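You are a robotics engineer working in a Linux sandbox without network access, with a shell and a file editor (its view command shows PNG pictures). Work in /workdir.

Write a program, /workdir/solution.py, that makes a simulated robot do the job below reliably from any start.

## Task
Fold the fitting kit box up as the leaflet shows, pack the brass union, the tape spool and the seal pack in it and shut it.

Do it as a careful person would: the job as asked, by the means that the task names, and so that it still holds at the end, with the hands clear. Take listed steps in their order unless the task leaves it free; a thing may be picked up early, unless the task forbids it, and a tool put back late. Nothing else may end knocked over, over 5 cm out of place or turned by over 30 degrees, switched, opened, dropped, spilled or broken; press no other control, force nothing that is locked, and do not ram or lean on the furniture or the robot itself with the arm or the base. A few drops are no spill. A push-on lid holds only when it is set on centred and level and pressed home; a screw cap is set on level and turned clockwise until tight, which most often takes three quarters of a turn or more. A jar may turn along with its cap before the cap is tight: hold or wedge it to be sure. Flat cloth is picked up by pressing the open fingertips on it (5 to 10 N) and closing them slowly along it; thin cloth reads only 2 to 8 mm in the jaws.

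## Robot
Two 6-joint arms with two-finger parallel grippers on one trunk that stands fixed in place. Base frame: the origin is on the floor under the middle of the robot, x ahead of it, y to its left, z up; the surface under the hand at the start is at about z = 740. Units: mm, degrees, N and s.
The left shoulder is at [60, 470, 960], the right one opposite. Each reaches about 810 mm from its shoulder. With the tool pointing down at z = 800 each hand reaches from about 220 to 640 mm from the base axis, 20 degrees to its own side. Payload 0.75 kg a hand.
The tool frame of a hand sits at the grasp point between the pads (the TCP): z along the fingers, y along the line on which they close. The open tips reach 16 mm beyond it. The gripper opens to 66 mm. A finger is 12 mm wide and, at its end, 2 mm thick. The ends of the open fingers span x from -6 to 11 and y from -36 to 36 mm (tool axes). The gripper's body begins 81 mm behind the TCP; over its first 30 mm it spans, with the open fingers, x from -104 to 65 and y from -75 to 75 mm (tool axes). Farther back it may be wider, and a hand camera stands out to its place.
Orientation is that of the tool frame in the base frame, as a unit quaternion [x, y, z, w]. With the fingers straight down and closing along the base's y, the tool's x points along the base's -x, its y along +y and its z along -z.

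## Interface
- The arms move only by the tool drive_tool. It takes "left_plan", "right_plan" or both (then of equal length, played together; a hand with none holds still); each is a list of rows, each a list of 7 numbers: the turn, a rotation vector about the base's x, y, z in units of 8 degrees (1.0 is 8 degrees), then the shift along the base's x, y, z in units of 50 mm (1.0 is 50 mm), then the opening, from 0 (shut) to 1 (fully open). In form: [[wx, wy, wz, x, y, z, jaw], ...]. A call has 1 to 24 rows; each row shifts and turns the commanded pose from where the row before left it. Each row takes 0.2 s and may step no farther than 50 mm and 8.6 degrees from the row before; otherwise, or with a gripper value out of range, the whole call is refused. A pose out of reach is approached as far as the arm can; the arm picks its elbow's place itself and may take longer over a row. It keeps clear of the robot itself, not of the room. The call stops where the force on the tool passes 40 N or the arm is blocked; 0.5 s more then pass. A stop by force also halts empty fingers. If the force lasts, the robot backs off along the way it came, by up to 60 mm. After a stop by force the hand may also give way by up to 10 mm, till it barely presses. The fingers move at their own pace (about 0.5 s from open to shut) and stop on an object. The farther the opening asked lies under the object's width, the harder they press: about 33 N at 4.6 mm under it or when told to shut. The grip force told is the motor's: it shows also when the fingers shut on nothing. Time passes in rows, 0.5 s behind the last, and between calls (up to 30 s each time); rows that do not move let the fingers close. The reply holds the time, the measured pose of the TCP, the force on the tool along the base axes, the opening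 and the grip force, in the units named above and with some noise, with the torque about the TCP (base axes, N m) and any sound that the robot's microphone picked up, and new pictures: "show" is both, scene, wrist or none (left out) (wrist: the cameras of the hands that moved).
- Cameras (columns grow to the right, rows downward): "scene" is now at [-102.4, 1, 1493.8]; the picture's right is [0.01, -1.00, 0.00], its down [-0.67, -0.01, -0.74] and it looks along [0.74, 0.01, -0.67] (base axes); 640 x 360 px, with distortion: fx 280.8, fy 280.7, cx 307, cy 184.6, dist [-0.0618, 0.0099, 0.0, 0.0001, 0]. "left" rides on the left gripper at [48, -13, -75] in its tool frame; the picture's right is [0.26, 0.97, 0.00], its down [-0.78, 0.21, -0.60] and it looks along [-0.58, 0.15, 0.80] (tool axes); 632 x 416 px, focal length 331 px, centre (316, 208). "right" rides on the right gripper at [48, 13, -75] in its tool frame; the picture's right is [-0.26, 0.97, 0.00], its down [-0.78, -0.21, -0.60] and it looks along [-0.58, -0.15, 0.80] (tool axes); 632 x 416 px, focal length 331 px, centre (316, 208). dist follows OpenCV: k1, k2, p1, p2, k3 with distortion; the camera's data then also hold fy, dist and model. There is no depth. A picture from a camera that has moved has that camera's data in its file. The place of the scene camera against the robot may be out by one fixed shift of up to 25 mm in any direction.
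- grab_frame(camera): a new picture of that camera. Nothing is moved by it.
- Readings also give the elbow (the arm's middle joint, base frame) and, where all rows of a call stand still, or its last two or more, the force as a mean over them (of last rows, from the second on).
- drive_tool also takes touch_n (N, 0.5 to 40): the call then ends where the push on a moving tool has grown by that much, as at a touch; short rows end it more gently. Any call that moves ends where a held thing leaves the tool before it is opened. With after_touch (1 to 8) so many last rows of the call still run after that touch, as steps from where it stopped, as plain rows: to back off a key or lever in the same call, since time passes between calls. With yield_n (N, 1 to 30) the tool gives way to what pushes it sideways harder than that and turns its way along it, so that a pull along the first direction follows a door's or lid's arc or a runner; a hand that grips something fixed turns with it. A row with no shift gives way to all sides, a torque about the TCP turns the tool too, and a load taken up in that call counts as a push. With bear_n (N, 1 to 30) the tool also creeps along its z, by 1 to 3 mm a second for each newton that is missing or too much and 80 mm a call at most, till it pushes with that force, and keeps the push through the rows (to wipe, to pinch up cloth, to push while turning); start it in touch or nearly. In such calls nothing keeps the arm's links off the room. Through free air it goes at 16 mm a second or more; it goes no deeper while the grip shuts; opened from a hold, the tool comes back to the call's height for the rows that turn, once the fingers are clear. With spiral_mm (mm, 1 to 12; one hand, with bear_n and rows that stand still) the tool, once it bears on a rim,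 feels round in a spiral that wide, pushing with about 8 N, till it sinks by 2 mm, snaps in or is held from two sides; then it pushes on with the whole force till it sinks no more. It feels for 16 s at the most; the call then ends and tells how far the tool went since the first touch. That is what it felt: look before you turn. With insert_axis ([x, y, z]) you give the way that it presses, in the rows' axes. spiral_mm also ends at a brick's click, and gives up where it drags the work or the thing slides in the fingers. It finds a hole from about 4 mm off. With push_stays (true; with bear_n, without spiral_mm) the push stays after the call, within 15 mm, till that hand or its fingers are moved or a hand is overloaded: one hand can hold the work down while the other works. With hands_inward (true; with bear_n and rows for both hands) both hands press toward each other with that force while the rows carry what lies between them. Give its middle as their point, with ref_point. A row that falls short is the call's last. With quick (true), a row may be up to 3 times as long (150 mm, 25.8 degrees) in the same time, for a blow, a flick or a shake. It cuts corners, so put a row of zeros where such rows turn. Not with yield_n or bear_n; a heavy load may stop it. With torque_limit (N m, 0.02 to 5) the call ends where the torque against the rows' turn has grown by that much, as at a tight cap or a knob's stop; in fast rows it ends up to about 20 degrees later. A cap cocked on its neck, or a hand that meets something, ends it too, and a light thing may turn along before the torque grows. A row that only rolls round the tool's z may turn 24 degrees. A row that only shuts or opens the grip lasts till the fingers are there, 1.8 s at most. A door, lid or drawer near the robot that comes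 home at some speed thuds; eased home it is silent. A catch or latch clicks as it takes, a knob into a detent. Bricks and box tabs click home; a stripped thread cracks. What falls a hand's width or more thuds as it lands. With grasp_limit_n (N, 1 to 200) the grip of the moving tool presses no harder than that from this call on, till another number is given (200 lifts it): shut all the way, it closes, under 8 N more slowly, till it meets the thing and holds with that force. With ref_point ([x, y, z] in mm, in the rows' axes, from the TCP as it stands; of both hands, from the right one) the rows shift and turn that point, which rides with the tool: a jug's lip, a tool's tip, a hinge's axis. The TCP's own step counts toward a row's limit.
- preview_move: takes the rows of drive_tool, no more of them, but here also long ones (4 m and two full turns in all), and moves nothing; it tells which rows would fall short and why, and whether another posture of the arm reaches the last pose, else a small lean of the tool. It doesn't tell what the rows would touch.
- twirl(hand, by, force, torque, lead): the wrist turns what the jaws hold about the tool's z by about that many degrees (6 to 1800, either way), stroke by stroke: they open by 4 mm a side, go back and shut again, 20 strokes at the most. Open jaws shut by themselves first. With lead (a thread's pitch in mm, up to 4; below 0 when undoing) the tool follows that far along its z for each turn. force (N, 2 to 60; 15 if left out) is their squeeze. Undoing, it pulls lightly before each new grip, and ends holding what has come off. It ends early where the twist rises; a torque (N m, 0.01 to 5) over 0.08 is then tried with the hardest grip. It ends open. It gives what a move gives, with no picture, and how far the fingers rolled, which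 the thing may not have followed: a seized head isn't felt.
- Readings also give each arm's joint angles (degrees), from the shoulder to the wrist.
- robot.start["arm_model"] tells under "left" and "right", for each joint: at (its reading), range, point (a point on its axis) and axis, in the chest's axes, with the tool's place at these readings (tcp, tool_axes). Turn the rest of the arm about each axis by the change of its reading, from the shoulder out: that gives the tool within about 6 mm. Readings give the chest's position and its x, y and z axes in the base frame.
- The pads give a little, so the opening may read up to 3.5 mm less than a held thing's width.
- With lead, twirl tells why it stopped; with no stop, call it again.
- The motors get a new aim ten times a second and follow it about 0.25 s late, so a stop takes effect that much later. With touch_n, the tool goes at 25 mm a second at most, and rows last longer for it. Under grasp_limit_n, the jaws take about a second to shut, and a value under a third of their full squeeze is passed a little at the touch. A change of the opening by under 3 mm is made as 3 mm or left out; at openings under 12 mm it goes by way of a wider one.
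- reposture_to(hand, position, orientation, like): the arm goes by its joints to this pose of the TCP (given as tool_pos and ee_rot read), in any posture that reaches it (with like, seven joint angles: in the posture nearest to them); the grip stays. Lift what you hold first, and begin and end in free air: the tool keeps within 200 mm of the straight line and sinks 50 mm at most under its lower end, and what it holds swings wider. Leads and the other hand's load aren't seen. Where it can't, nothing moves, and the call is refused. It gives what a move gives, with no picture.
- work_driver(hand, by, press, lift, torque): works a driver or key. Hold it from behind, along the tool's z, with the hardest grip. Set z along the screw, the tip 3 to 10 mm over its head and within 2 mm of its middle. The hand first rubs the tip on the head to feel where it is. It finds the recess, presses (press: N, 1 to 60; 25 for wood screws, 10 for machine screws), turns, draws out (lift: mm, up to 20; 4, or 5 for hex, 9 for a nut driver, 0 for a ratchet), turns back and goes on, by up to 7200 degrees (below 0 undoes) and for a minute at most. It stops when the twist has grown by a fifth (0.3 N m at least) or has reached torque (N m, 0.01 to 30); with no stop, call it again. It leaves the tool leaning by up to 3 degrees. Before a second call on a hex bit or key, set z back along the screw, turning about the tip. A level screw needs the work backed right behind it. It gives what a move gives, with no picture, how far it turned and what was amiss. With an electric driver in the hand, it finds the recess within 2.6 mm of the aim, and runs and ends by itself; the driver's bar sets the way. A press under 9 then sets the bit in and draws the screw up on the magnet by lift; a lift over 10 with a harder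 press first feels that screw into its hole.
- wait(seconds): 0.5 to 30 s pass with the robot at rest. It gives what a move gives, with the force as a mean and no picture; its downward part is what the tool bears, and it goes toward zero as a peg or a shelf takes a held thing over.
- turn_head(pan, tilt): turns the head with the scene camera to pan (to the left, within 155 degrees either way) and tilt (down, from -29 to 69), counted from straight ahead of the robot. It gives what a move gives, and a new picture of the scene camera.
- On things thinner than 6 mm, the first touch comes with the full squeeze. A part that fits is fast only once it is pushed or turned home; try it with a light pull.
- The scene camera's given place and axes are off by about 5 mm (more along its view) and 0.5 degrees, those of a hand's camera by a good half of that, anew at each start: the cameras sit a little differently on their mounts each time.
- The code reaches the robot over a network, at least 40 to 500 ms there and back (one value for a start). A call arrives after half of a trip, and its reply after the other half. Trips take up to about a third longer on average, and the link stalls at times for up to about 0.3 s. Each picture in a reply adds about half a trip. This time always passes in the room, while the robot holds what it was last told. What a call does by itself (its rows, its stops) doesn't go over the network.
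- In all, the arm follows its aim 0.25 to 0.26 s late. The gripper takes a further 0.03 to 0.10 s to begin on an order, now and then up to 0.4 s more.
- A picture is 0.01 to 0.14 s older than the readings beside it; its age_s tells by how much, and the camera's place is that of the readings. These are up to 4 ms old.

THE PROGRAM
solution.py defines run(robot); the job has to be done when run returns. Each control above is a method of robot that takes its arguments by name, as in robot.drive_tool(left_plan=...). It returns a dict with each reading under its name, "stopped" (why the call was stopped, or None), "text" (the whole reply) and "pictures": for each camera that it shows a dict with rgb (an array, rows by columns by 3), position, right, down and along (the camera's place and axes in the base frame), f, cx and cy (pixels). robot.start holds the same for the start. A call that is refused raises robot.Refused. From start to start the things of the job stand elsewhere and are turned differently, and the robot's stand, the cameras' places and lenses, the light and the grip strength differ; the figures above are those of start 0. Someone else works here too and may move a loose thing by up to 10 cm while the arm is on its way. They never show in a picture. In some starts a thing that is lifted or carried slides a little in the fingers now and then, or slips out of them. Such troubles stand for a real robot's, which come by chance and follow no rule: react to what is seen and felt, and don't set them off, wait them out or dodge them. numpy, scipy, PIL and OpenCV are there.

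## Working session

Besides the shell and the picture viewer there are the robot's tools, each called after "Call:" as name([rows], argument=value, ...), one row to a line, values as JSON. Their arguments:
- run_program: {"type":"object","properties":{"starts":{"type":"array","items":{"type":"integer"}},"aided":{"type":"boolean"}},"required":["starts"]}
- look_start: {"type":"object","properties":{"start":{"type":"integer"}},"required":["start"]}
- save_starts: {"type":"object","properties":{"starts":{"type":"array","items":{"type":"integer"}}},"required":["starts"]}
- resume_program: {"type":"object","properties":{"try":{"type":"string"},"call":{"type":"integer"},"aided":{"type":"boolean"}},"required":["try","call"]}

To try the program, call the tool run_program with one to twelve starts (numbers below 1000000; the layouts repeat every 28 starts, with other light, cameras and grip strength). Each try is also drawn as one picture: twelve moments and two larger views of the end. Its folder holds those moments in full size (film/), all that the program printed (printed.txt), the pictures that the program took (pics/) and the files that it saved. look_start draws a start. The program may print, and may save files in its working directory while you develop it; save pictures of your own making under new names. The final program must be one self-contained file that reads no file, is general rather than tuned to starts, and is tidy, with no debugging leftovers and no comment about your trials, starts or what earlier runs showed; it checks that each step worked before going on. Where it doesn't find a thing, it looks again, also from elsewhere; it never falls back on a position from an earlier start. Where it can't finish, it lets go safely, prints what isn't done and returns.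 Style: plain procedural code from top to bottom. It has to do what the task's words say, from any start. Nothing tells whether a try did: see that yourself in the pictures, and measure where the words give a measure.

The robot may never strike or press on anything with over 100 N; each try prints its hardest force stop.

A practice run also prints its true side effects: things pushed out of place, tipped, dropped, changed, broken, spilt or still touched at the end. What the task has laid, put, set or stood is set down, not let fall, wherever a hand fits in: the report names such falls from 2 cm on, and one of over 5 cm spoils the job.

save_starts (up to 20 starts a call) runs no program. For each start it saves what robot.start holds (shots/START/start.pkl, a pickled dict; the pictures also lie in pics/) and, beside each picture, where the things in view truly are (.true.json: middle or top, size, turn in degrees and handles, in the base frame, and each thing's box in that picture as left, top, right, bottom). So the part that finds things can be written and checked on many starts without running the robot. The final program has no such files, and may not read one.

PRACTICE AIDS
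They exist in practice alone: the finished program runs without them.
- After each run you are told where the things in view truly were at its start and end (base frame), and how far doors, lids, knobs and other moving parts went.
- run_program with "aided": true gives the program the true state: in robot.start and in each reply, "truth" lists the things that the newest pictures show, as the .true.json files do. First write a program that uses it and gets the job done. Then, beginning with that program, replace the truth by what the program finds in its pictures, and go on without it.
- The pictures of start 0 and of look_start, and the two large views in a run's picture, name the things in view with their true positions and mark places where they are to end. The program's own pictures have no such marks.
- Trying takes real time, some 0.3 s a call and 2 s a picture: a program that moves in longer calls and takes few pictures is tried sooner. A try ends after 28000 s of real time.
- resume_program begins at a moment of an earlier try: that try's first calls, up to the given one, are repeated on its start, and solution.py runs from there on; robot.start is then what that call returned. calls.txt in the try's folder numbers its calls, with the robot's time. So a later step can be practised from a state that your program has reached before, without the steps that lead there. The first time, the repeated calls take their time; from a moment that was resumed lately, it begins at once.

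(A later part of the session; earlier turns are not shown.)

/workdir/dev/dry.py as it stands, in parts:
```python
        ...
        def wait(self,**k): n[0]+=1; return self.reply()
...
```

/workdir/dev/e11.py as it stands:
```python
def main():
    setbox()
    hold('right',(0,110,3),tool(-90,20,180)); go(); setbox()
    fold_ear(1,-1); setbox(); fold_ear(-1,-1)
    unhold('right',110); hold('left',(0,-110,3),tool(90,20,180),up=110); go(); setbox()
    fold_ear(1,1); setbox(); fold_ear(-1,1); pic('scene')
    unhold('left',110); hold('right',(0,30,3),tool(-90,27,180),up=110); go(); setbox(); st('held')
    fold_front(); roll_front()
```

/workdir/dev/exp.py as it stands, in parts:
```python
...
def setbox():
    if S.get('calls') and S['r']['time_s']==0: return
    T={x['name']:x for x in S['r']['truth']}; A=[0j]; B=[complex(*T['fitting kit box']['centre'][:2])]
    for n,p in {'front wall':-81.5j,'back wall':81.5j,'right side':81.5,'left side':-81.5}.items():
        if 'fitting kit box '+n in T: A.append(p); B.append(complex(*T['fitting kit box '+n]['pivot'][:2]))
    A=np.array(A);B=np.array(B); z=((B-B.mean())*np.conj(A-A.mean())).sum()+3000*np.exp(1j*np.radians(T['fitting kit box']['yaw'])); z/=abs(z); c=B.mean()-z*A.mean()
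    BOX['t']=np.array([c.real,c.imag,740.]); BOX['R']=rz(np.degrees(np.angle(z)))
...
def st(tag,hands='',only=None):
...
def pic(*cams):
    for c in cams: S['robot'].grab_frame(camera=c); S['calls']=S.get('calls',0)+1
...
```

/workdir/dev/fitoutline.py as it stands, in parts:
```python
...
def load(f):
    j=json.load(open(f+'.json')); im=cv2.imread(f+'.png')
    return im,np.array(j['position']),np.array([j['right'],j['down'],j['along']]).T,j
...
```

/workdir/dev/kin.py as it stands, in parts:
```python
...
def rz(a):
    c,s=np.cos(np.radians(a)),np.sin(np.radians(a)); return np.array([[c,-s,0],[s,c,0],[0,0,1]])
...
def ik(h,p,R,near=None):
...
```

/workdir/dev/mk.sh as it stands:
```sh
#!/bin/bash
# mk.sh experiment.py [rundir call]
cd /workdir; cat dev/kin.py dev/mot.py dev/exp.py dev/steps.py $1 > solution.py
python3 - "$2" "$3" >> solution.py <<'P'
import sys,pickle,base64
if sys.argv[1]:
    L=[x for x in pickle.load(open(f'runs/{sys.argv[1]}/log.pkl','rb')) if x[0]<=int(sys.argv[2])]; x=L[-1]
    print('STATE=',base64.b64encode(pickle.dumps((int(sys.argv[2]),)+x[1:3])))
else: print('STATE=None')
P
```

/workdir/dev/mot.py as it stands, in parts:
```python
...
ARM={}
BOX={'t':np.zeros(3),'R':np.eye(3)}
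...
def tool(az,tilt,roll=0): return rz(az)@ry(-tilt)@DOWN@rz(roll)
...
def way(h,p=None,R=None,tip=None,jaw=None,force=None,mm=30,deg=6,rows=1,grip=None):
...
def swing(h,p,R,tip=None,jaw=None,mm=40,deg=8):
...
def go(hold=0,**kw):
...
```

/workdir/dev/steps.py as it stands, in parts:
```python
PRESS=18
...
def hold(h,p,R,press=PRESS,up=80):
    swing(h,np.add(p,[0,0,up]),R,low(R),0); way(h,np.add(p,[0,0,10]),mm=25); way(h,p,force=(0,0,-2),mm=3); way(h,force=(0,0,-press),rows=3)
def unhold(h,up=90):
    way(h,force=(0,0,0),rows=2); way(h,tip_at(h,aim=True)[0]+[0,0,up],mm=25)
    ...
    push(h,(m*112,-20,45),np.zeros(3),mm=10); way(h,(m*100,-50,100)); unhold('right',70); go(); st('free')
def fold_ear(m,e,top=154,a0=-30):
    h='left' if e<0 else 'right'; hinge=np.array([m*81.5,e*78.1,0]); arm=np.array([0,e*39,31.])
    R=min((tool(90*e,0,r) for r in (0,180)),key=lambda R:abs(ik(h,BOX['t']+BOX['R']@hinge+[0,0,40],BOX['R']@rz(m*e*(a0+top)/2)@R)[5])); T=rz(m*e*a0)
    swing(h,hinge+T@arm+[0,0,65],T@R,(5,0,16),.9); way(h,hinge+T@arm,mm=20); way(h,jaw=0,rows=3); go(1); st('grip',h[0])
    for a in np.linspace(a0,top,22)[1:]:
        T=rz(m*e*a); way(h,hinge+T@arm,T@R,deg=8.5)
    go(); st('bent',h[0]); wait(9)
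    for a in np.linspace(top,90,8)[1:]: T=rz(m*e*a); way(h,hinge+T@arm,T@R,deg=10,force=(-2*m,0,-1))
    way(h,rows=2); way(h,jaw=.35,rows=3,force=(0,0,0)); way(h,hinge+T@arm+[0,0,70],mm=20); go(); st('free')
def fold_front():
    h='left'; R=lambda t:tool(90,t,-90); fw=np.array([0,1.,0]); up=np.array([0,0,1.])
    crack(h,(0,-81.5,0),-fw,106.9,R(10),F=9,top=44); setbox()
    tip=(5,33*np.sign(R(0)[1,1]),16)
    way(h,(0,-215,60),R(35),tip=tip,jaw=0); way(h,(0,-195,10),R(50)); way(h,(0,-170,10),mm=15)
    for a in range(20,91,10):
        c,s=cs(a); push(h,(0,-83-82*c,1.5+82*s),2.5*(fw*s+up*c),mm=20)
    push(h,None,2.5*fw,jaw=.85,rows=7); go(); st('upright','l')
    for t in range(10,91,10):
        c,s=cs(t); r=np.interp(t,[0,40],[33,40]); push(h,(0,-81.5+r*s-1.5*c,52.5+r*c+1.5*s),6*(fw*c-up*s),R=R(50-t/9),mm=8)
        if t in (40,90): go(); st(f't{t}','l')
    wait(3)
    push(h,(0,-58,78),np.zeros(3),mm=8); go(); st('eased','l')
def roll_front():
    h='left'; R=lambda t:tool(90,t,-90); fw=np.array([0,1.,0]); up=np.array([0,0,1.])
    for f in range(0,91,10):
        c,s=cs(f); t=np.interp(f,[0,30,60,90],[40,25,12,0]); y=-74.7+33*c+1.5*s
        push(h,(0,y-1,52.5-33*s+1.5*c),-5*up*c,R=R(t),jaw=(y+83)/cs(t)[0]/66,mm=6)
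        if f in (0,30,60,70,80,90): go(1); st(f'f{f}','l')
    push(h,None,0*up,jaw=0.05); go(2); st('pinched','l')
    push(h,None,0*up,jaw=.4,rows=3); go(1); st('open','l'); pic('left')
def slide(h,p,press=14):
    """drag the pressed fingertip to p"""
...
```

```bash
cd /workdir && cat dev/flat.py && cat dev/dry.py && cat dev/mont.py
```

```text
import cv2
from scipy.ndimage import map_coordinates
HALF=np.array([(0,-188.4),(27.3,-188.4),(29.3,-191.4),(60.4,-191.4),(62.4,-188.4),(75.8,-188.4),(79,-133.4),(83,-133.4),(83,-79),(85,-79),(85,-138.1),(120.6,-138.1),(130.7,-118),(130.7,-78.8),(132.5,-78.8),(132.5,78.8),(130.7,78.8),(130.7,116.4),(120.6,136.6),(85,136.6),(85,79),(81.6,79),(81.6,133.4),(77.8,133.4),(77.8,139),(87.3,141.2),(99.4,151.3),(110.6,167.6),(120.1,186.3),(120.1,262.7),(78,279.5),(78,286.4),(72.4,286.4),(60.6,329),(0,329)],float)
SLOT=np.array([(26.5,-77.4),(26.5,-72.8),(63.2,-72.8),(63.2,-77.4),(26.5,-77.4)])
def flat_samples():
    P=[];N=[];C=[]
    for poly in (HALF,SLOT):
        for i,(a,b) in enumerate(zip(poly,poly[1:])):
            L=np.linalg.norm(b-a); d=(b-a)/L
            if L<7: continue
            n=int(L/5)
            for t in (np.arange(n)+1)/(n+1):
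                for m in (1,-1):
                    P.append((a+(b-a)*t)*[m,1]); N.append([d[1]*m,-d[0]]); C.append(poly is HALF and i not in (7,9,18,19,21,24))
    return np.c_[P,np.zeros(len(P))],np.c_[N,np.zeros(len(P))],np.array(C)
FP,FN,FC=flat_samples()
def sm(im,q): return map_coordinates(im,[q[...,1],q[...,0]],order=1,mode='nearest')
def fit_flat(pic,t,R):
    """t,R: camera in the frame of the blank's top face"""
    f=pic['rgb'].astype('f4'); H,W=f.shape[:2]
    fing=cv2.morphologyEx((f.max(2)<75).astype('u1'),cv2.MORPH_OPEN,np.ones((9,9)))
    fing=cv2.dilate(fing,np.ones((5,5))).astype('f4')
    g=cv2.GaussianBlur(f,(0,0),.7); ch=(g[...,0]-g[...,2])
    cardv=np.percentile(ch[fing==0],85); feat=np.clip(ch/cardv,-.5,1.2)
    def proj(x,P):
        c=(P-t-x[3:])@(Rot.from_rotvec(x[:3]).as_matrix()@R); return c[:,:2]/np.maximum(c[:,2:],5)*pic['f']+[pic['cx']-.5,pic['cy']-.5]
    x=np.zeros(6); pri=np.array([1/.05]*3+[1/10]*3)
    for rng in (45,35,25,16,10,6,4,3,2.5,2.5):
        k=FC if rng>5 else np.ones(len(FP),bool); P,N=FP[k],FN[k]
        u=proj(x,P); tn=proj(x,P+np.cross([0,0,1],N))-u; un=np.c_[tn[:,1],-tn[:,0]]; un/=np.linalg.norm(un,axis=1)[:,None]+1e-9
        un*=np.sign(((proj(x,P+N)-u)*un).sum(1))[:,None]
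        s=np.arange(-rng,rng+.01,1 if rng>5 else .25); q=u[:,None]+un[:,None]*s[None,:,None]
        if rng>5: d=3; G=sm(feat,q-un[:,None]*d)-sm(feat,q+un[:,None]*d); th=.45
        else: d=.8; G=sm(g[...,0],q-un[:,None]*d)-sm(g[...,0],q+un[:,None]*d); th=18
        bad=(sm(fing,q+un[:,None]*d)>0)|(sm(fing,q)>0)|(q<2).any(2)|(q>[W-3,H-3]).any(2)
        G[bad]=0; G*=1-.3*(s/rng)**2; j=G.argmax(1); ok=(G.max(1)>th)&~bad[:,len(s)//2]
        tgt=(u+un*s[j][:,None])[ok]; P=P[ok]; un=un[ok]
        for _ in range(3):
            r=((proj(x,P)-tgt)*un).sum(1); J=np.stack([((proj(x+e,P)-tgt)*un).sum(1)-r for e in np.eye(6)*1e-4],1)/1e-4
            c=max(rng/4,.6); w=1/(1+(r/c)**2)/c**2*.3
            Hh=J.T@(J*w[:,None])+np.diag(pri**2); x=x-np.linalg.solve(Hh,J.T@(w*r)+pri**2*x)
    return t+x[3:],Rot.from_rotvec(x[:3]).as_matrix()@R,int((abs(r)<1).sum()),np.median(abs(r)) if len(r) else 9,Hh
def cam_of(pic): return np.array(pic['position']),np.array([pic['right'],pic['down'],pic['along']]).T
def true_box(truth):
    T={x['name']:x for x in truth}; A=[];B=[]
    K={'fitting kit box':(0,0),'inner wall':(0,-164.6),'front wall':(0,-107.2),'back wall':(0,107.2),'lid':(0,209.3),'lid flap':(0,306.9),'right side':(107.2,0),'left side':(-107.2,0),'right lid wing':(96.6,212.6),'left lid wing':(-96.6,212.6),'right front ear':(107.1,-107.5),'left front ear':(-107.1,-107.5),'right back ear':(107.1,106.8),'left back ear':(-107.1,106.8),'wall top':(0,-136.1)}
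    for n,p in K.items():
        n=n if n.startswith('fit') else 'fitting kit box '+n
        if n in T: A.append(complex(*p)); B.append(complex(*T[n]['centre'][:2]))
    A=np.array(A);B=np.array(B); z=((B-B.mean())*np.conj(A-A.mean())).sum(); z/=abs(z); c=B.mean()-z*A.mean()
    return np.array([c.real,c.imag,743.]),rz(np.degrees(np.angle(z)))
"""dry run of solution.py on an ideal robot: reach and hand-hand clearance"""
import sys,pickle,numpy as np,runpy,io,contextlib
from scipy.spatial import cKDTree
from scipy.spatial.transform import Rotation as Rot
def boxpts(x,y,z,s=7):
    g=[np.linspace(a,b,max(2,int(abs(b-a)/s)+1)) for a,b in (x,y,z)]; P=np.stack(np.meshgrid(*g,indexing='ij'),-1); m=np.zeros(P.shape[:3],bool)
    m[[0,-1]]=m[:,[0,-1]]=m[:,:,[0,-1]]=True; return P[m]
def handpts(side,jaw):
    P=[boxpts((-17,28),(-75,75),(-105,-78)),boxpts((42,68),(-15*side-13,-15*side+13),(-98,-72)),boxpts((-38,16),(-18,18),(-145,-105)),boxpts((-106,-36),(-27,27),(-150,-95)),boxpts((-30,30),(-35,35),(-225,-145))]
    for z in np.arange(16,-78,-5.):
        x=[np.interp(-z,[-16,50,78],v) for v in ([0,-18,-17],[10,35,28])]; y=[np.interp(-z,[-16,50,78],v) for v in ([0,3,3],[1.5,23,23])]
        F=boxpts(x,y,(z,z),5)+[0,33*jaw,0]; P+=[F,F*[1,-1,1]]
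    return np.vstack(P)
def main(start=13,file='solution.py',quiet=True):
    G=runpy.run_path(file); G=G['run'].__globals__; s=pickle.load(open(f'/workdir/shots/{start}/start.pkl','rb'))
    import json
    s['truth']=json.load(open(f'/workdir/shots/{start}/pics/000_scene.true.json'))['things']
    ARM=G['ARM']; hist={'left':[],'right':[]}; cur={}; qr=G['queue_row']; n=[0]
    def queue_row(h,q,jaw,*a): qr(h,q,jaw,*a); hist[h].append((q,jaw))
    G['queue_row']=queue_row; G['savelog']=lambda:0
    if G.get('STATE'): G['setbox']=lambda:0
    class R:
        start=s
        class Refused(Exception): pass
        def reply(self):
            r=dict(s); r['text']=''
            for h in ARM:
                q=ARM[h]['q']; p,M=G['fk'](h,q); r[h+'_tool_pos']=p; r[h+'_ee_rot']=Rot.from_matrix(M).as_quat(); r[h+'_joint angles']=np.insert(q,2,0); r[h+'_grip_width']=66*ARM[h]['jaw']
            return r
        def drive_tool(self,**k):
            n[0]+=1; best=(999,0); low=999; plat=999; reach=0; q1=-99; q4=999
            for h in ARM: cur.setdefault(h,(ARM[h]['q'],ARM[h]['jaw']))
            for i in range(max(map(len,hist.values()))):
                P={}
                for h in ARM:
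                    if i<len(hist[h]): cur[h]=hist[h][i]
                    q,j=cur[h]; p,M,J,_=G['fk'](h,q+ARM[h]['off'],True); H=handpts(G['SIDE'][h],j); P[h]=H@M.T+p
                    low=min(low,P[h][H[:,2]<-40,2].min()-740); reach=max(reach,np.linalg.norm(J[4]-J[0])); q1=max(q1,q[1]); q4=min(q4,abs(q[4]))
                    plat=min(plat,np.linalg.norm(np.maximum(P[h][:,[0,2]]-[180,835],0),axis=1).min())
                    P[h]=np.vstack([P[h]]+[J[4]+(J[2]-J[4])*t+d for t in np.linspace(0,1,15) for d in np.vstack([np.eye(3),-np.eye(3)])*28])
                d=cKDTree(P['left']).query(P['right'])[0].min(); best=min(best,(d,i))
            for h in hist: hist[h].clear()
            if best[0]<25 or low<10 or plat<15 or reach>592 or q1>66 or q4<15: print(f'call {n[0]} hands {best[0]:.0f}@{best[1]} low {low:.0f} platform {plat:.0f} reach {reach:.0f} q1 {q1:.0f} q4 {q4:.0f}',file=sys.stderr)
            return self.reply()
        def wait(self,**k): n[0]+=1; return self.reply()
        def grab_frame(self,**k): n[0]+=1; return s
    with contextlib.redirect_stdout(io.StringIO() if quiet else sys.stdout): G['run'](R())
    print('dry ok',n[0],'calls')
if __name__=='__main__': main(int(sys.argv[1]) if len(sys.argv)>1 else 13)
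import sys,cv2,numpy as np,os
out=sys.argv[1]; cols=int(sys.argv[2]); fs=sys.argv[3:]
ims=[]
for f in fs:
    im=cv2.imread(f)
    if 'left' in os.path.basename(f) or 'right' in os.path.basename(f): im=im[::-1,::-1].copy()
    c=np.zeros((416,640,3),np.uint8)
    s=min(640/im.shape[1],416/im.shape[0])
    if s<1: im=cv2.resize(im,None,fx=s,fy=s,interpolation=cv2.INTER_AREA)
    c[:im.shape[0],:im.shape[1]]=im[:416,:640]
    cv2.putText(c,os.path.basename(f)[:-4],(4,16),0,.55,(0,0,255),2); ims.append(c)
while len(ims)%cols: ims.append(ims[0]*0)
cv2.imwrite(out,np.vstack([np.hstack(ims[i:i+cols]) for i in range(0,len(ims),cols)]))
```

```bash
cd /workdir && ls runs | tail -12; ls runs/034_start13 runs/034_start13/pics runs/034_start13/film; cat runs/034_start13/printed.txt | head -60; ls start0 start0/pics
```

```text
025_start13
026_start13
027_start13
028_start13
029_start13
030_start13
031_start13
032_start13
033_start13
034_start13
035_start13
036_start13
runs/034_start13:
calls.txt
film
film.png
log.pkl
printed.txt
solution.py

runs/034_start13/film:
00_38s.png
01_43s.png
02_50s.png
03_58s.png
04_67s.png
05_72s.png
06_86s.png
07_99s.png
08_106s.png
09_112s.png
10_118s.png
11_119s.png
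#16 cracked l:[126.5 -21.3 23. ] e[-0 -1 -1] r[-0 0 -0] F[16 -4 -5] g66 rs=26 wt=1
#17 let go rs=8
#18 45 l:[122.8 -19.1 23.1] e[4 1 -3] r[-0 0 -1] F[10 -0 -5] g66 rs=35
#19 over l:[ 51.2 -17.7 24.4] e[2 2 3] r[0 0 -1] F[11 -11 20] g66 rs=144 rfe=-18 rbe=-18
#20 waited rs=157 rfe=-65 rbe=-65
#21 free rs=92 rfe=-33 rbe=-33
#25 cracked l:[-126.2 -19.1 24.1] e[0 1 0] r[-0 -1 0] F[-21 5 -5] g66 ls=27
#26 let go ls=8
#27 45 l:[-120. -18.7 26.5] e[-1 1 0] r[0 0 0] F[-17 8 -3] g66 ls=40
#28 over l:[-52.5 -18.2 25.9] e[-3 2 4] r[0 0 -0] F[-10 3 16] g66 ls=141 lfe=-11 lbe=-11
#29 waited ls=155 lfe=-59 lbe=-58
#30 free ls=90 lfe=-30 lbe=-30
#34 grip l:[ 98.5 -108.2 26.1] e[-1 0 -2] r[-0 0 -0] F[-1 2 4] g2 rfe=-29 rs=91
Traceback (most recent call last):
  File "solution.py", line 146, in run
    try: main()
         ~~~~^^
  File "solution.py", line 244, in main
    fold_ear(1,-1); setbox(); fold_ear(-1,-1)
    ~~~~~~~~^^^^^^
  File "solution.py", line 205, in fold_ear
    T=rz(m*e*a); way(h,hinge+T@arm,T@R,deg=8.5)
                 ~~~^^^^^^^^^^^^^^^^^^^^^^^^^^^
  File "solution.py", line 75, in way
    if q is None or (q<LIM[:,0]).any() or (q>LIM[:,1]).any() or abs(q-A['off']-A['q']).max()>60: raise ValueError(f'{h} out of reach {p0+(p-p0)*t} {q} {A["q"]}')
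                                                                                                 ^^^^^^^^^^^^^^^^^^^^^^^^^^^^^^^^^^^^^^^^^^^^^^^^^^^^^^^^^^^^^^^^
ValueError: left out of reach [  94.6 -110.6   28. ] [ 57.8  29.9 103.7   0.   46.5 176.7] [  58.4   29.8  103.7    0.4   46.4 -170.1]
start0:
pics

start0/pics:
000_left.json
000_left.png
000_right.json
000_right.png
000_scene.json
000_scene.pngls: cannot access 'runs/034_start13/pics': No such file or directory
```

View /workdir/start0/pics/000_scene.png

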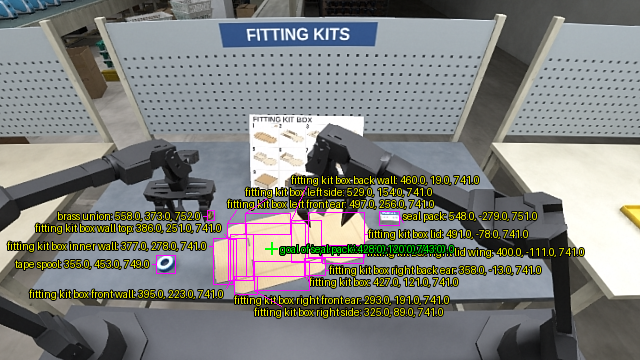

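View /workdir/runs/034_start13/film.png

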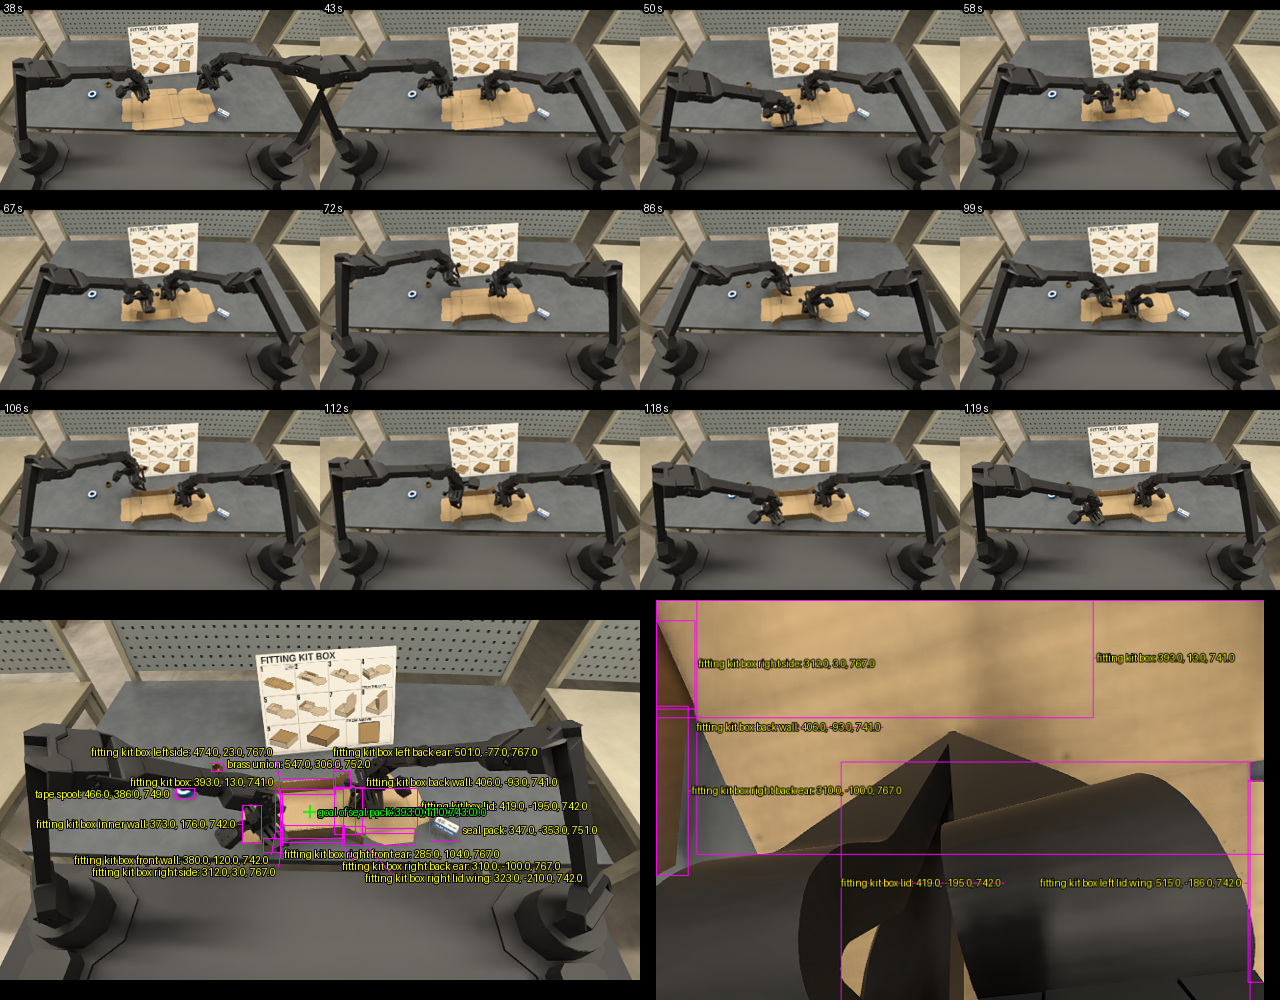

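```bash
cd /workdir && cat runs/033_start13/printed.txt | tail -60; cat runs/036_start13/printed.txt | tail -20; python3 - <<'P'
import json
t=json.load(open('shots/13/pics/000_scene.true.json'))
print(t.keys())
for x in t['things']: print(x)
P
```

```text
#21 first rs=72 rfe=-1 rbe=-1 lfe=1
#22 b rs=138 rfe=-5 rbe=-5
#23 cyc rs=76 rfe=-1 rbe=-1
#24 b rs=138 rfe=-6 rbe=-6
#25 cyc rs=78 rfe=-1 rbe=-1
#26 b rs=138 rfe=-6 rbe=-6
#27 cyc rs=79 rfe=-1 rbe=-1
#28 b rs=139 rfe=-7 rbe=-7
#29 cyc rs=80 rfe=-1 rbe=-1
#31 30 box[-2 -0 1] -1 t0 rs=142 rfe=-16 rbe=-16
#32 after30 box[-2 -0 1] -1 t0 rs=85 rfe=-4 rbe=-4
#36 90 box[-2 -0 1] -1 t0 rs=143 rfe=-20 rbe=-20
#37 after90 box[-2 -0 1] -1 t0 rs=86 rfe=-9 rbe=-9
#38 b l:[ 51.9 -19.3 21.1] e[3 1 -1] r[-0 0 -1] F[14 -10 21] g66 box[-2 -0 1] -1 t0 rs=146 rfe=-24 rbe=-24
#39 quick box[-2 -0 1] -1 t0 rs=86 rfe=-14 rbe=-14
#40 b l:[ 51.6 -19.6 19.5] e[3 0 -1] r[-0 0 -1] F[14 -12 24] g66 box[-2 -0 1] -1 t0 rs=148 rfe=-30 rbe=-30
#41 less l:[ 51.1 -19.6 18.9] e[1 0 -4] r[-0 0 -0] F[-2 9 2] g66 box[-2 -0 1] -1 t0 rs=151 rfe=-47 rbe=-47
#42 w l:[ 51.8 -19.9 19.7] e[2 0 -3] r[-0 0 -0] F[-0 7 3] g66 box[-2 -0 1] -1 t0 rs=149 rfe=-40 rbe=-40
#43 quick2 box[-2 -0 1] -1 t0 rs=88 rfe=-22 rbe=-22
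#33 grip l:[ 100.1 -111.8 27.7] e[-1 0 -3] r[-0 -0 -1] F[1 -1 1] g2 rfe=-29 rbe=-33 wt=1 rs=91 ls=90
Traceback (most recent call last):
  File "solution.py", line 146, in run
    try: main()
         ~~~~^^
  File "solution.py", line 241, in main
    fold_ear(1,-1); setbox(); fold_ear(-1,-1)
    ~~~~~~~~^^^^^^
  File "solution.py", line 205, in fold_ear
    T=rz(m*e*a); way(h,hinge+T@arm,T@R,deg=8.5)
                 ~~~^^^^^^^^^^^^^^^^^^^^^^^^^^^
  File "solution.py", line 75, in way
    if q is None or (q<LIM[:,0]).any() or (q>LIM[:,1]).any() or abs(q-A['off']-A['q']).max()>60: raise ValueError(f'{h} out of reach {p0+(p-p0)*t} {q} {A["q"]}')
                                                                                                 ^^^^^^^^^^^^^^^^^^^^^^^^^^^^^^^^^^^^^^^^^^^^^^^^^^^^^^^^^^^^^^^^
ValueError: left out of reach [ 64.4 -43.   31. ] [  58.    40.5   82.2    0.    57.2 -179. ] [  57.6   40.4   82.4    0.4   57.1 -170.5]
dict_keys(['time_s', 'things'])
{'name': 'fitting kit box', 'centre': [434.0, 18.0, 741.0], 'size': [163.0, 163.0, 3.0], 'yaw': -168.0, 'tilt': 0, 'foot_top_z': [740.0, 743.0], 'box': [277, 157, 343, 211]}
{'name': 'brass union', 'centre': [547.0, 306.0, 752.0], 'size': [38.0, 38.0, 25.0], 'yaw': -64.0, 'tilt': 0, 'foot_top_z': [740.0, 765.0], 'box': [210, 143, 223, 156]}
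{'name': 'fitting kit box inside', 'top': [435.0, 16.0, 743.0], 'size': [136.0, 126.0], 'yaw': -168.0}
{'name': 'tape spool', 'centre': [466.0, 386.0, 749.0], 'size': [52.0, 52.0, 18.0], 'yaw': 74.0, 'tilt': 0, 'foot_top_z': [740.0, 758.0], 'box': [176, 161, 195, 178]}
{'name': 'seal pack', 'centre': [347.0, -353.0, 751.0], 'size': [62.0, 42.0, 22.0], 'yaw': 55.0, 'tilt': 0, 'foot_top_z': [740.0, 762.0], 'box': [429, 195, 459, 221]}
{'name': 'fitting kit box right back ear', 'centre': [351.0, -109.0, 741.0], 'handles': [[360.0, -129.0, 741.0]], 'moves': 'turns', 'axis': [-0.98, -0.2, 0.0], 'pivot': [345.0, -81.0, 741.0], 'now': 0.0, 'shut_open': [90.0, 0.0], 'box': [342, 199, 366, 216]}
{'name': 'fitting kit box right front ear', 'centre': [308.0, 101.0, 741.0], 'handles': [[307.0, 124.0, 741.0]], 'moves': 'turns', 'axis': [0.98, 0.2, 0.0], 'pivot': [313.0, 72.0, 741.0], 'now': -0.0, 'shut_open': [90.0, 0.0], 'box': [264, 211, 288, 228]}
{'name': 'fitting kit box right lid wing', 'centre': [383.0, -210.0, 741.0], 'handles': [[370.0, -225.0, 741.0]], 'moves': 'turns', 'axis': [-0.2, 0.98, 0.0], 'pivot': [401.0, -203.0, 741.0], 'now': 0.0, 'shut_open': [90.0, 0.0], 'box': [363, 189, 410, 207]}
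{'name': 'fitting kit box inner wall', 'centre': [401.0, 179.0, 741.0], 'handles': [[397.0, 196.0, 741.0]], 'moves': 'turns', 'axis': [0.98, 0.2, 0.0], 'pivot': [406.0, 154.0, 741.0], 'now': -0.0, 'shut_open': [90.0, 0.0], 'box': [241, 167, 263, 214]}
{'name': 'fitting kit box wall top', 'centre': [407.0, 151.0, 741.0], 'moves': 'turns', 'axis': [0.98, 0.2, 0.0], 'pivot': [407.0, 148.0, 741.0], 'now': -0.0, 'shut_open': [90.0, 0.0], 'box': [258, 167, 266, 213]}
{'name': 'fitting kit box right side', 'centre': [329.0, -4.0, 741.0], 'moves': 'turns', 'axis': [-0.2, 0.98, 0.0], 'pivot': [354.0, 1.0, 741.0], 'now': -0.0, 'shut_open': [90.0, 0.0], 'box': [285, 201, 347, 226]}
{'name': 'fitting kit box front wall', 'centre': [412.0, 123.0, 741.0], 'moves': 'turns', 'axis': [0.98, 0.2, 0.0], 'pivot': [418.0, 98.0, 741.0], 'now': -0.0, 'shut_open': [90.0, 0.0], 'box': [260, 164, 284, 213]}
{'name': 'fitting kit box back wall', 'centre': [456.0, -87.0, 741.0], 'moves': 'turns', 'axis': [-0.98, -0.2, 0.0], 'pivot': [451.0, -62.0, 741.0], 'now': -0.0, 'shut_open': [90.0, 0.0], 'box': [330, 155, 361, 201]}
{'name': 'fitting kit box lid', 'centre': [477.0, -187.0, 741.0], 'moves': 'turns', 'axis': [-0.98, -0.2, 0.0], 'pivot': [461.0, -112.0, 741.0], 'now': 0.0, 'shut_open': [90.0, 0.0], 'box': [347, 149, 412, 197]}
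{'name': 'fitting kit box left front ear', 'centre': [517.0, 145.0, 741.0], 'handles': [[503.0, 165.0, 741.0]], 'moves': 'turns', 'axis': [0.98, 0.2, 0.0], 'pivot': [524.0, 116.0, 741.0], 'now': -0.0, 'shut_open': [90.0, 0.0], 'box': [257, 152, 278, 167]}
{'name': 'fitting kit box lid flap', 'centre': [497.0, -283.0, 741.0], 'handles': [[499.0, -296.0, 741.0]], 'moves': 'turns', 'axis': [-0.98, -0.2, 0.0], 'pivot': [492.0, -262.0, 741.0], 'now': 0.0, 'shut_open': [90.0, 0.0], 'box': [395, 150, 423, 187]}
```

```bash
cd /workdir && python3 - <<'P'
s=open('dev/steps.py').read()
a=s.index('def fold_ear'); b=s.index('def fold_front')
s=s[:a]+'''def roll_ok(h,poses,margin=6):
    q=[ik(h,BOX['t']+BOX['R']@(p-R@[5,0,16]),BOX['R']@R) for p,R in poses]
    if any(x is None for x in q): return False
    q5=np.array(q)[:,5]-ARM[h]['off'][5]
    return abs(q5).max()<175-margin and abs(np.diff(q5)).max()<90
def fold_ear(m,e,top=154):
    h='left' if e<0 else 'right'; hinge=np.array([m*81.5,e*78.1,0]); arm=np.array([0,e*39,31.])
    a0,R=next((a0,R) for a0 in range(-25,30,5) for R in (tool(90*e,0,0),tool(90*e,0,180)) if roll_ok(h,[(hinge+rz(m*e*a)@arm,rz(m*e*a)@R) for a in np.linspace(a0,top,9)]))
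    T=rz(m*e*a0); print('ear',m,e,a0)
    swing(h,hinge+T@arm+[0,0,65],T@R,(5,0,16),1); way(h,hinge+T@arm,mm=20); way(h,jaw=0,rows=3); go(1); st('grip',h[0])
    for a in np.linspace(a0,top,22)[1:]:
        T=rz(m*e*a); way(h,hinge+T@arm,T@R,deg=8.5)
    go(); st('bent',h[0]); wait(9)
    for a in np.linspace(top,90,8)[1:]: T=rz(m*e*a); way(h,hinge+T@arm,T@R,deg=10,force=(-2*m,0,-1))
    way(h,rows=2); way(h,jaw=.35,rows=3,force=(0,0,0)); way(h,hinge+T@arm+[0,0,70],mm=20); go(); st('free')
'''+s[b:]
open('dev/steps.py','w').write(s)
P
dev/mk.sh dev/e11.py 034_start13 30 && python3 dev/dry.py
```

```text
dry ok 41 callscall 18 hands 58@39 low 54 platform 119 reach 600 q1 69 q4 29
call 21 hands 58@0 low 54 platform 119 reach 594 q1 66 q4 29
call 36 hands 25@0 low 49 platform 141 reach 497 q1 48 q4 40
call 37 hands 19@0 low 49 platform 141 reach 497 q1 48 q4 40
call 38 hands 14@0 low 49 platform 142 reach 502 q1 48 q4 40
call 39 hands 11@0 low 49 platform 142 reach 505 q1 48 q4 40
call 40 hands 14@0 low 49 platform 141 reach 502 q1 48 q4 40
```

Call:
resume_program(try="034_start13", call=30, aided=true)

```text
start 13: the program crashed; ended at 204 s after 18 calls; force stops 0; side effects: kit box front is still touched; kit box left back ear is still touched; picture: runs/037_start13/film.png
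truly, at the start (base frame, mm): fitting kit box middle [434.0, 18.0, 741.0], turned -168.0 degrees; brass union middle [547.0, 306.0, 752.0], turned -64.0 degrees; fitting kit box inside top [435.0, 16.0, 743.0], turned -168.0 degrees; tape spool middle [466.0, 386.0, 749.0], turned 74.0 degrees; seal pack middle [347.0, -353.0, 751.0], turned 55.0 degrees; fitting kit box right back ear middle [351.0, -109.0, 741.0], turned to 0.0 degrees (shut 90.0, open 0.0); fitting kit box right front ear middle [308.0, 101.0, 741.0], turned to -0.0 degrees (shut 90.0, open 0.0); fitting kit box right lid wing middle [383.0, -210.0, 741.0], turned to 0.0 degrees (shut 90.0, open 0.0); fitting kit box inner wall middle [401.0, 179.0, 741.0], turned to -0.0 degrees (shut 90.0, open 0.0); fitting kit box wall top middle [407.0, 151.0, 741.0], turned to -0.0 degrees (shut 90.0, open 0.0); fitting kit box right side middle [329.0, -4.0, 741.0], turned to -0.0 degrees (shut 90.0, open 0.0); fitting kit box front wall middle [412.0, 123.0, 741.0], turned to -0.0 degrees (shut 90.0, open 0.0); fitting kit box back wall middle [456.0, -87.0, 741.0], turned to -0.0 degrees (shut 90.0, open 0.0); fitting kit box lid middle [477.0, -187.0, 741.0], turned to 0.0 degrees (shut 90.0, open 0.0); fitting kit box left front ear middle [517.0, 145.0, 741.0], turned to -0.0 degrees (shut 90.0, open 0.0); fitting kit box lid flap middle [497.0, -283.0, 741.0], turned to 0.0 degrees (shut 90.0, open 0.0)
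truly, at the end (base frame, mm): fitting kit box middle [393.0, 13.0, 742.0], turned -174.0 degrees; fitting kit box inside top [393.0, 11.0, 743.0], turned -174.0 degrees; tape spool middle [466.0, 386.0, 749.0], turned 74.0 degrees; seal pack middle [347.0, -353.0, 751.0], turned 55.0 degrees; fitting kit box left back ear middle [497.0, -80.0, 768.0], turned to -24.6 degrees (shut 90.0, open 0.0); fitting kit box front wall middle [381.0, 120.0, 741.0], turned to 0.1 degrees (shut 90.0, open 0.0); fitting kit box wall top middle [378.0, 148.0, 741.0], turned to 0.8 degrees (shut 90.0, open 0.0); fitting kit box inner wall middle [375.0, 177.0, 742.0], turned to -0.0 degrees (shut 90.0, open 0.0); fitting kit box left front ear middle [436.0, 96.0, 766.0], turned to 90.6 degrees (shut 90.0, open 0.0); fitting kit box right front ear middle [332.0, 85.0, 768.0], turned to 90.6 degrees (shut 90.0, open 0.0); fitting kit box back wall middle [405.0, -94.0, 742.0], turned to -0.2 degrees (shut 90.0, open 0.0); fitting kit box left lid wing middle [513.0, -188.0, 742.0], turned to 0.2 degrees (shut 90.0, open 0.0); fitting kit box left side middle [474.0, 22.0, 767.0], turned to 91.1 degrees (shut 90.0, open 0.0); fitting kit box right side middle [312.0, 4.0, 767.0], turned to 88.9 degrees (shut 90.0, open 0.0); fitting kit box lid middle [416.0, -195.0, 742.0], turned to -0.0 degrees (shut 90.0, open 0.0); fitting kit box right back ear middle [349.0, -71.0, 768.0], turned to 89.5 degrees (shut 90.0, open 0.0)
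truly, parts that move: fitting kit box right back ear turns from 90 (shut) to 0 (open) degrees: 0 at the start, -33.4 to 154.6 on the way, 89.5 at the end; fitting kit box right front ear turns from 90 (shut) to 0 (open) degrees: -0 at the start, -33.4 to 154.6 on the way, 90.6 at the end; fitting kit box right lid wing turns from 90 (shut) to 0 (open) degrees: 0 at the start, 0 to 0.2 on the way, 0.2 at the end; fitting kit box inner wall turns from 90 (shut) to 0 (open) degrees: -0 at the start, -0 to -0 on the way, -0 at the end; fitting kit box wall top turns from 90 (shut) to 0 (open) degrees: -0 at the start, -0 to 0.8 on the way, 0.8 at the end; fitting kit box right side turns from 90 (shut) to 0 (open) degrees: -0 at the start, -0 to 91.5 on the way, 88.9 at the end; fitting kit box front wall turns from 90 (shut) to 0 (open) degrees: -0 at the start, -0.1 to 0.5 on the way, 0.1 at the end; fitting kit box back wall turns from 90 (shut) to 0 (open) degrees: -0 at the start, -0.9 to 0.5 on the way, -0.2 at the end
ear 1 -1 -10
#32 grip l:[ 88.8 -117.5 29.9] e[0 -1 -1] r[-0 0 -0] F[-0 -1 3] g2 rfe=-10 rbe=-33 wt=1 rs=90 ls=90 lfe=-30
#33 bent l:[ 64.6 -41. 30.6] e[0 2 -0] r[0 0 -0] F[5 -8 1] g2 rfe=154 rs=89
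#35 free rfe=91 rs=90
ear -1 -1 -25
#36 grip l:[ -98.4 -112.9 30.2] e[-0 1 -1] r[-0 0 -0] F[6 -5 5] g2 lfe=-26
#38 bent l:[-65.4 -44. 31.5] e[-1 -1 0] r[-0 -0 -0] F[12 -16 2] g2 lfe=153 ls=89
#40 free lfe=91 ls=90
ear 1 1 -25
#43 grip r:[ 98.6 119.3 26.3] e[1 6 -5] r[0 -0 -0] F[-0 0 3] g2 rbe=-26
#45 bent r:[62.6 41.5 27. ] e[-2 -1 -4] r[-0 0 0] F[-8 -9 -4] g2 rbe=154 rs=88
#47 free rbe=90 rs=89
ear -1 1 -25
#48 grip r:[-98.5 115.6 28.2] e[-0 2 -3] r[0 0 1] F[4 3 1] g2 ls=91
Traceback (most recent call last):
  File "solution.py", line 146, in run
    try: main()
         ~~~~^^
  File "solution.py", line 249, in main
    fold_ear(1,1); setbox(); fold_ear(-1,1); pic('scene')
                             ~~~~~~~~^^^^^^
  File "solution.py", line 211, in fold_ear
    T=rz(m*e*a); way(h,hinge+T@arm,T@R,deg=8.5)
                 ~~~^^^^^^^^^^^^^^^^^^^^^^^^^^^
  File "solution.py", line 76, in way
    queue_row(h,q-A['off'],j,f0+(f-f0)*t,grip)
    ~~~~~~~~~^^^^^^^^^^^^^^^^^^^^^^^^^^^^^^^^^
  File "solution.py", line 61, in queue_row
    if (q<LIM[:,0]+1).any() or (q>LIM[:,1]-1).any(): raise ValueError(f'{h} joint limit {q}')
                                                     ^^^^^^^^^^^^^^^^^^^^^^^^^^^^^^^^^^^^^^^^
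ValueError: right joint limit [47.5 70.3 23.9 -0.9 86.8 99.7]
```

```bash
cd /workdir && cat > dev/e12.py <<'P'
def main():
    setbox()
    slide('left',(10,-85,3)); setbox(); print(BOX['t'])
    way('left',force=(0,0,-PRESS),rows=2); go()
    fold_ear(-1,1); pic('scene')
    unhold('left',110); hold('right',(0,30,3),tool(-90,27,180),up=110); go(); setbox(); st('held')
    fold_front(); roll_front()
P
dev/mk.sh dev/e12.py 037_start13 47 && python3 dev/dry.py
```

```text
call 5 hands 79@18 low 54 platform 113 reach 595 q1 63 q4 29
Traceback (most recent call last):
  File "/workdir/dev/dry.py", line 49, in <module>
    if __name__=='__main__': main(int(sys.argv[1]) if len(sys.argv)>1 else 13)
                             ~~~~^^^^^^^^^^^^^^^^^^^^^^^^^^^^^^^^^^^^^^^^^^^^^
  File "/workdir/dev/dry.py", line 47, in main
    with contextlib.redirect_stdout(io.StringIO() if quiet else sys.stdout): G['run'](R())
                                                                             ~~~~~~~~^^^^^
  File "solution.py", line 146, in run
    try: main()
         ~~~~^^
  File "solution.py", line 248, in main
    fold_ear(-1,1); pic('scene')
    ~~~~~~~~^^^^^^
  File "solution.py", line 211, in fold_ear
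    T=rz(m*e*a); way(h,hinge+T@arm,T@R,deg=8.5)
                 ~~~^^^^^^^^^^^^^^^^^^^^^^^^^^^
  File "solution.py", line 75, in way
    if q is None or (q<LIM[:,0]).any() or (q>LIM[:,1]).any() or abs(q-A['off']-A['q']).max()>60: raise ValueError(f'{h} out of reach {p0+(p-p0)*t} {q} {A["q"]}')
                                                                                                 ^^^^^^^^^^^^^^^^^^^^^^^^^^^^^^^^^^^^^^^^^^^^^^^^^^^^^^^^^^^^^^^^
ValueError: right out of reach [-64.4  43.   31. ] [ 47.6  70.1  23.6  -0.   86.3 104.9] [47.6 68.7 27.  -0.9 85.3 95.5]
```

```bash
cd /workdir && sed -i "s/slide('left',(10,-85,3)); setbox()/slide('left',(10,-85,3)); BOX['t']=BOX['t']+[-8,-22,0]; setbox()/" dev/e12.py && dev/mk.sh dev/e12.py 037_start13 47 && python3 dev/dry.py
```

```text
dry ok 29 callscall 24 hands 25@0 low 49 platform 134 reach 492 q1 45 q4 38
call 25 hands 19@0 low 49 platform 135 reach 503 q1 45 q4 38
call 26 hands 14@0 low 49 platform 135 reach 513 q1 45 q4 38
call 27 hands 11@0 low 49 platform 136 reach 516 q1 46 q4 38
call 28 hands 14@0 low 49 platform 134 reach 512 q1 45 q4 38
```

Call:
resume_program(try="037_start13", call=47, aided=true)

```text
start 13: the program ran to its end; ended at 281 s after 29 calls; force stops 0; side effects: kit box is still touched; kit box inner is still touched; picture: runs/038_start13/film.png
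truly, at the start (base frame, mm): fitting kit box middle [434.0, 18.0, 741.0], turned -168.0 degrees; brass union middle [547.0, 306.0, 752.0], turned -64.0 degrees; fitting kit box inside top [435.0, 16.0, 743.0], turned -168.0 degrees; tape spool middle [466.0, 386.0, 749.0], turned 74.0 degrees; seal pack middle [347.0, -353.0, 751.0], turned 55.0 degrees; fitting kit box right back ear middle [351.0, -109.0, 741.0], turned to 0.0 degrees (shut 90.0, open 0.0); fitting kit box right front ear middle [308.0, 101.0, 741.0], turned to -0.0 degrees (shut 90.0, open 0.0); fitting kit box right lid wing middle [383.0, -210.0, 741.0], turned to 0.0 degrees (shut 90.0, open 0.0); fitting kit box inner wall middle [401.0, 179.0, 741.0], turned to -0.0 degrees (shut 90.0, open 0.0); fitting kit box wall top middle [407.0, 151.0, 741.0], turned to -0.0 degrees (shut 90.0, open 0.0); fitting kit box right side middle [329.0, -4.0, 741.0], turned to -0.0 degrees (shut 90.0, open 0.0); fitting kit box front wall middle [412.0, 123.0, 741.0], turned to -0.0 degrees (shut 90.0, open 0.0); fitting kit box back wall middle [456.0, -87.0, 741.0], turned to -0.0 degrees (shut 90.0, open 0.0); fitting kit box lid middle [477.0, -187.0, 741.0], turned to 0.0 degrees (shut 90.0, open 0.0); fitting kit box left front ear middle [517.0, 145.0, 741.0], turned to -0.0 degrees (shut 90.0, open 0.0); fitting kit box lid flap middle [497.0, -283.0, 741.0], turned to 0.0 degrees (shut 90.0, open 0.0)
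truly, at the end (base frame, mm): fitting kit box middle [394.0, -7.0, 741.0], turned -172.0 degrees; brass union middle [547.0, 306.0, 752.0], turned -64.0 degrees; fitting kit box inside top [395.0, -9.0, 743.0], turned -172.0 degrees; tape spool middle [466.0, 386.0, 749.0], turned 74.0 degrees; seal pack middle [344.0, -358.0, 751.0], turned 50.0 degrees; fitting kit box front wall middle [383.0, 74.0, 767.0], turned to 88.8 degrees (shut 90.0, open 0.0); fitting kit box wall top middle [384.0, 71.0, 792.0], turned to 95.4 degrees (shut 90.0, open 0.0); fitting kit box inner wall middle [385.0, 59.0, 768.0], turned to 64.6 degrees (shut 90.0, open 0.0); fitting kit box right back ear middle [353.0, -92.0, 767.0], turned to 89.4 degrees (shut 90.0, open 0.0); fitting kit box left back ear middle [457.0, -78.0, 766.0], turned to 89.6 degrees (shut 90.0, open 0.0); fitting kit box back wall middle [409.0, -114.0, 742.0], turned to 0.2 degrees (shut 90.0, open 0.0); fitting kit box right side middle [314.0, -18.0, 767.0], turned to 90.7 degrees (shut 90.0, open 0.0); fitting kit box left side middle [475.0, 4.0, 767.0], turned to 91.0 degrees (shut 90.0, open 0.0); fitting kit box lid middle [423.0, -215.0, 742.0], turned to -0.2 degrees (shut 90.0, open 0.0); fitting kit box right lid wing middle [327.0, -231.0, 742.0], turned to 0.2 degrees (shut 90.0, open 0.0); fitting kit box left lid wing middle [519.0, -205.0, 742.0], turned to 0.2 degrees (shut 90.0, open 0.0)
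truly, parts that move: fitting kit box right back ear turns from 90 (shut) to 0 (open) degrees: 0 at the start, -33.4 to 154.6 on the way, 89.4 at the end; fitting kit box right front ear turns from 90 (shut) to 0 (open) degrees: -0 at the start, -33.4 to 154.6 on the way, 89.6 at the end; fitting kit box right lid wing turns from 90 (shut) to 0 (open) degrees: 0 at the start, 0 to 0.2 on the way, 0.2 at the end; fitting kit box inner wall turns from 90 (shut) to 0 (open) degrees: -0 at the start, -0 to 64.6 on the way, 64.6 at the end; fitting kit box wall top turns from 90 (shut) to 0 (open) degrees: -0 at the start, -0 to 97.5 on the way, 95.4 at the end; fitting kit box right side turns from 90 (shut) to 0 (open) degrees: -0 at the start, -0 to 91.5 on the way, 90.7 at the end; fitting kit box front wall turns from 90 (shut) to 0 (open) degrees: -0 at the start, -0.1 to 90.6 on the way, 88.8 at the end; fitting kit box back wall turns from 90 (shut) to 0 (open) degrees: -0 at the start, -0.9 to 0.5 on the way, 0.2 at the end
#48 slid l:[ 4.6 -89. 3.3] e[-7 -3 0] r[-0 0 1] F[1 -14 19] g0 box[2 19 2] 1 t0 wt=1 rfe=91 lfe=91 rbe=90 rs=89 ls=90
#49 slid l:[ 6.6 -85.9 3.3] e[-10 -4 0] r[0 0 1] F[-6 -8 19] g0 box[4 22 2] 1 t0
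[392.8 -10.  740. ]
ear -1 1 -25
#52 grip r:[-99.4 113.9 29.2] e[-1 0 -2] r[0 0 0] F[8 3 2] g2 ls=90
#54 bent r:[-64. 42.9 29.8] e[0 -0 -1] r[0 0 1] F[15 12 1] g2 ls=89
#56 free ls=90
#58 held lbe=90
#60 cracked l:[ 1.5 -143.8 82.3] e[1 15 8] r[2 1 -0] F[-1 -4 -4] g66 iw=10 wt=17 fw=40
#61 let go iw=0 wt=5 fw=13
#63 upright l:[ 1.1 -78.9 83.9] e[1 4 0] r[0 -0 -0] F[-0 1 4] g56 wt=10 iw=4 fw=88
#64 t40 l:[ 1.9 -56.3 78.8] e[2 1 -5] r[-1 -0 -0] F[7 -11 4] g55 wt=34 iw=13 fw=91
#65 t90 l:[ 1. -43.3 46.7] e[1 -2 -7] r[-1 -0 -0] F[5 -6 7] g56 wt=90 iw=12
#67 eased l:[ -1.4 -55.8 77.3] e[-1 2 -1] r[-0 0 -0] F[-5 6 -6] g56 wt=65 iw=3 fw=78 rfe=90
#68 f0 l:[ -2.5 -44. 50.2] e[-2 -1 -4] r[-0 -0 -0] F[4 -8 11] g54 wt=93 iw=13 fw=79 rfe=90 rs=90
STOP stopped in row 4 (left hand): the held thing left the tool; the commanded pose is now the measured one
#69 f30 l:[ -2.7 -47.9 34.5] e[0 0 0] r[0 0 0] F[-1 0 0] g41 iw=49 wt=80 fw=85 lfe=89 rfe=89 ls=91
#70 f60 l:[ -2.2 -58.2 23.5] e[-2 -0 -1] r[0 0 0] F[4 -6 3] g27 fw=89 iw=54 wt=97
STOP stopped in row 2 (left hand): the held thing left the tool; the commanded pose is now the measured one
#71 f70 l:[ -1.9 -62.7 21.7] e[0 0 0] r[0 0 0] F[1 -1 0] g21 iw=62
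#72 f80 l:[ -1.7 -65.7 21.2] e[-2 3 1] r[1 0 0] F[4 -6 3] g20 iw=63
#73 f90 l:[ -2. -68.8 21.4] e[-2 5 2] r[1 0 0] F[5 -7 1] g20
#74 pinched l:[ -1.9 -72.1 21.3] e[-2 2 2] r[1 0 0] F[5 -9 3] g20 iw=64 wt=96
#75 open l:[ 1. -65.1 22.7] e[1 9 3] r[1 1 -0] F[-8 17 -3] g28 box[-0 -2 1] 0 t0
```

```bash
cd /workdir && ls runs/038_start13/pics && python3 dev/mont.py tmp/m.png 2 runs/038_start13/pics/*.png
```

```text
088_scene.json
088_scene.png
110_left.json
110_left.png
```

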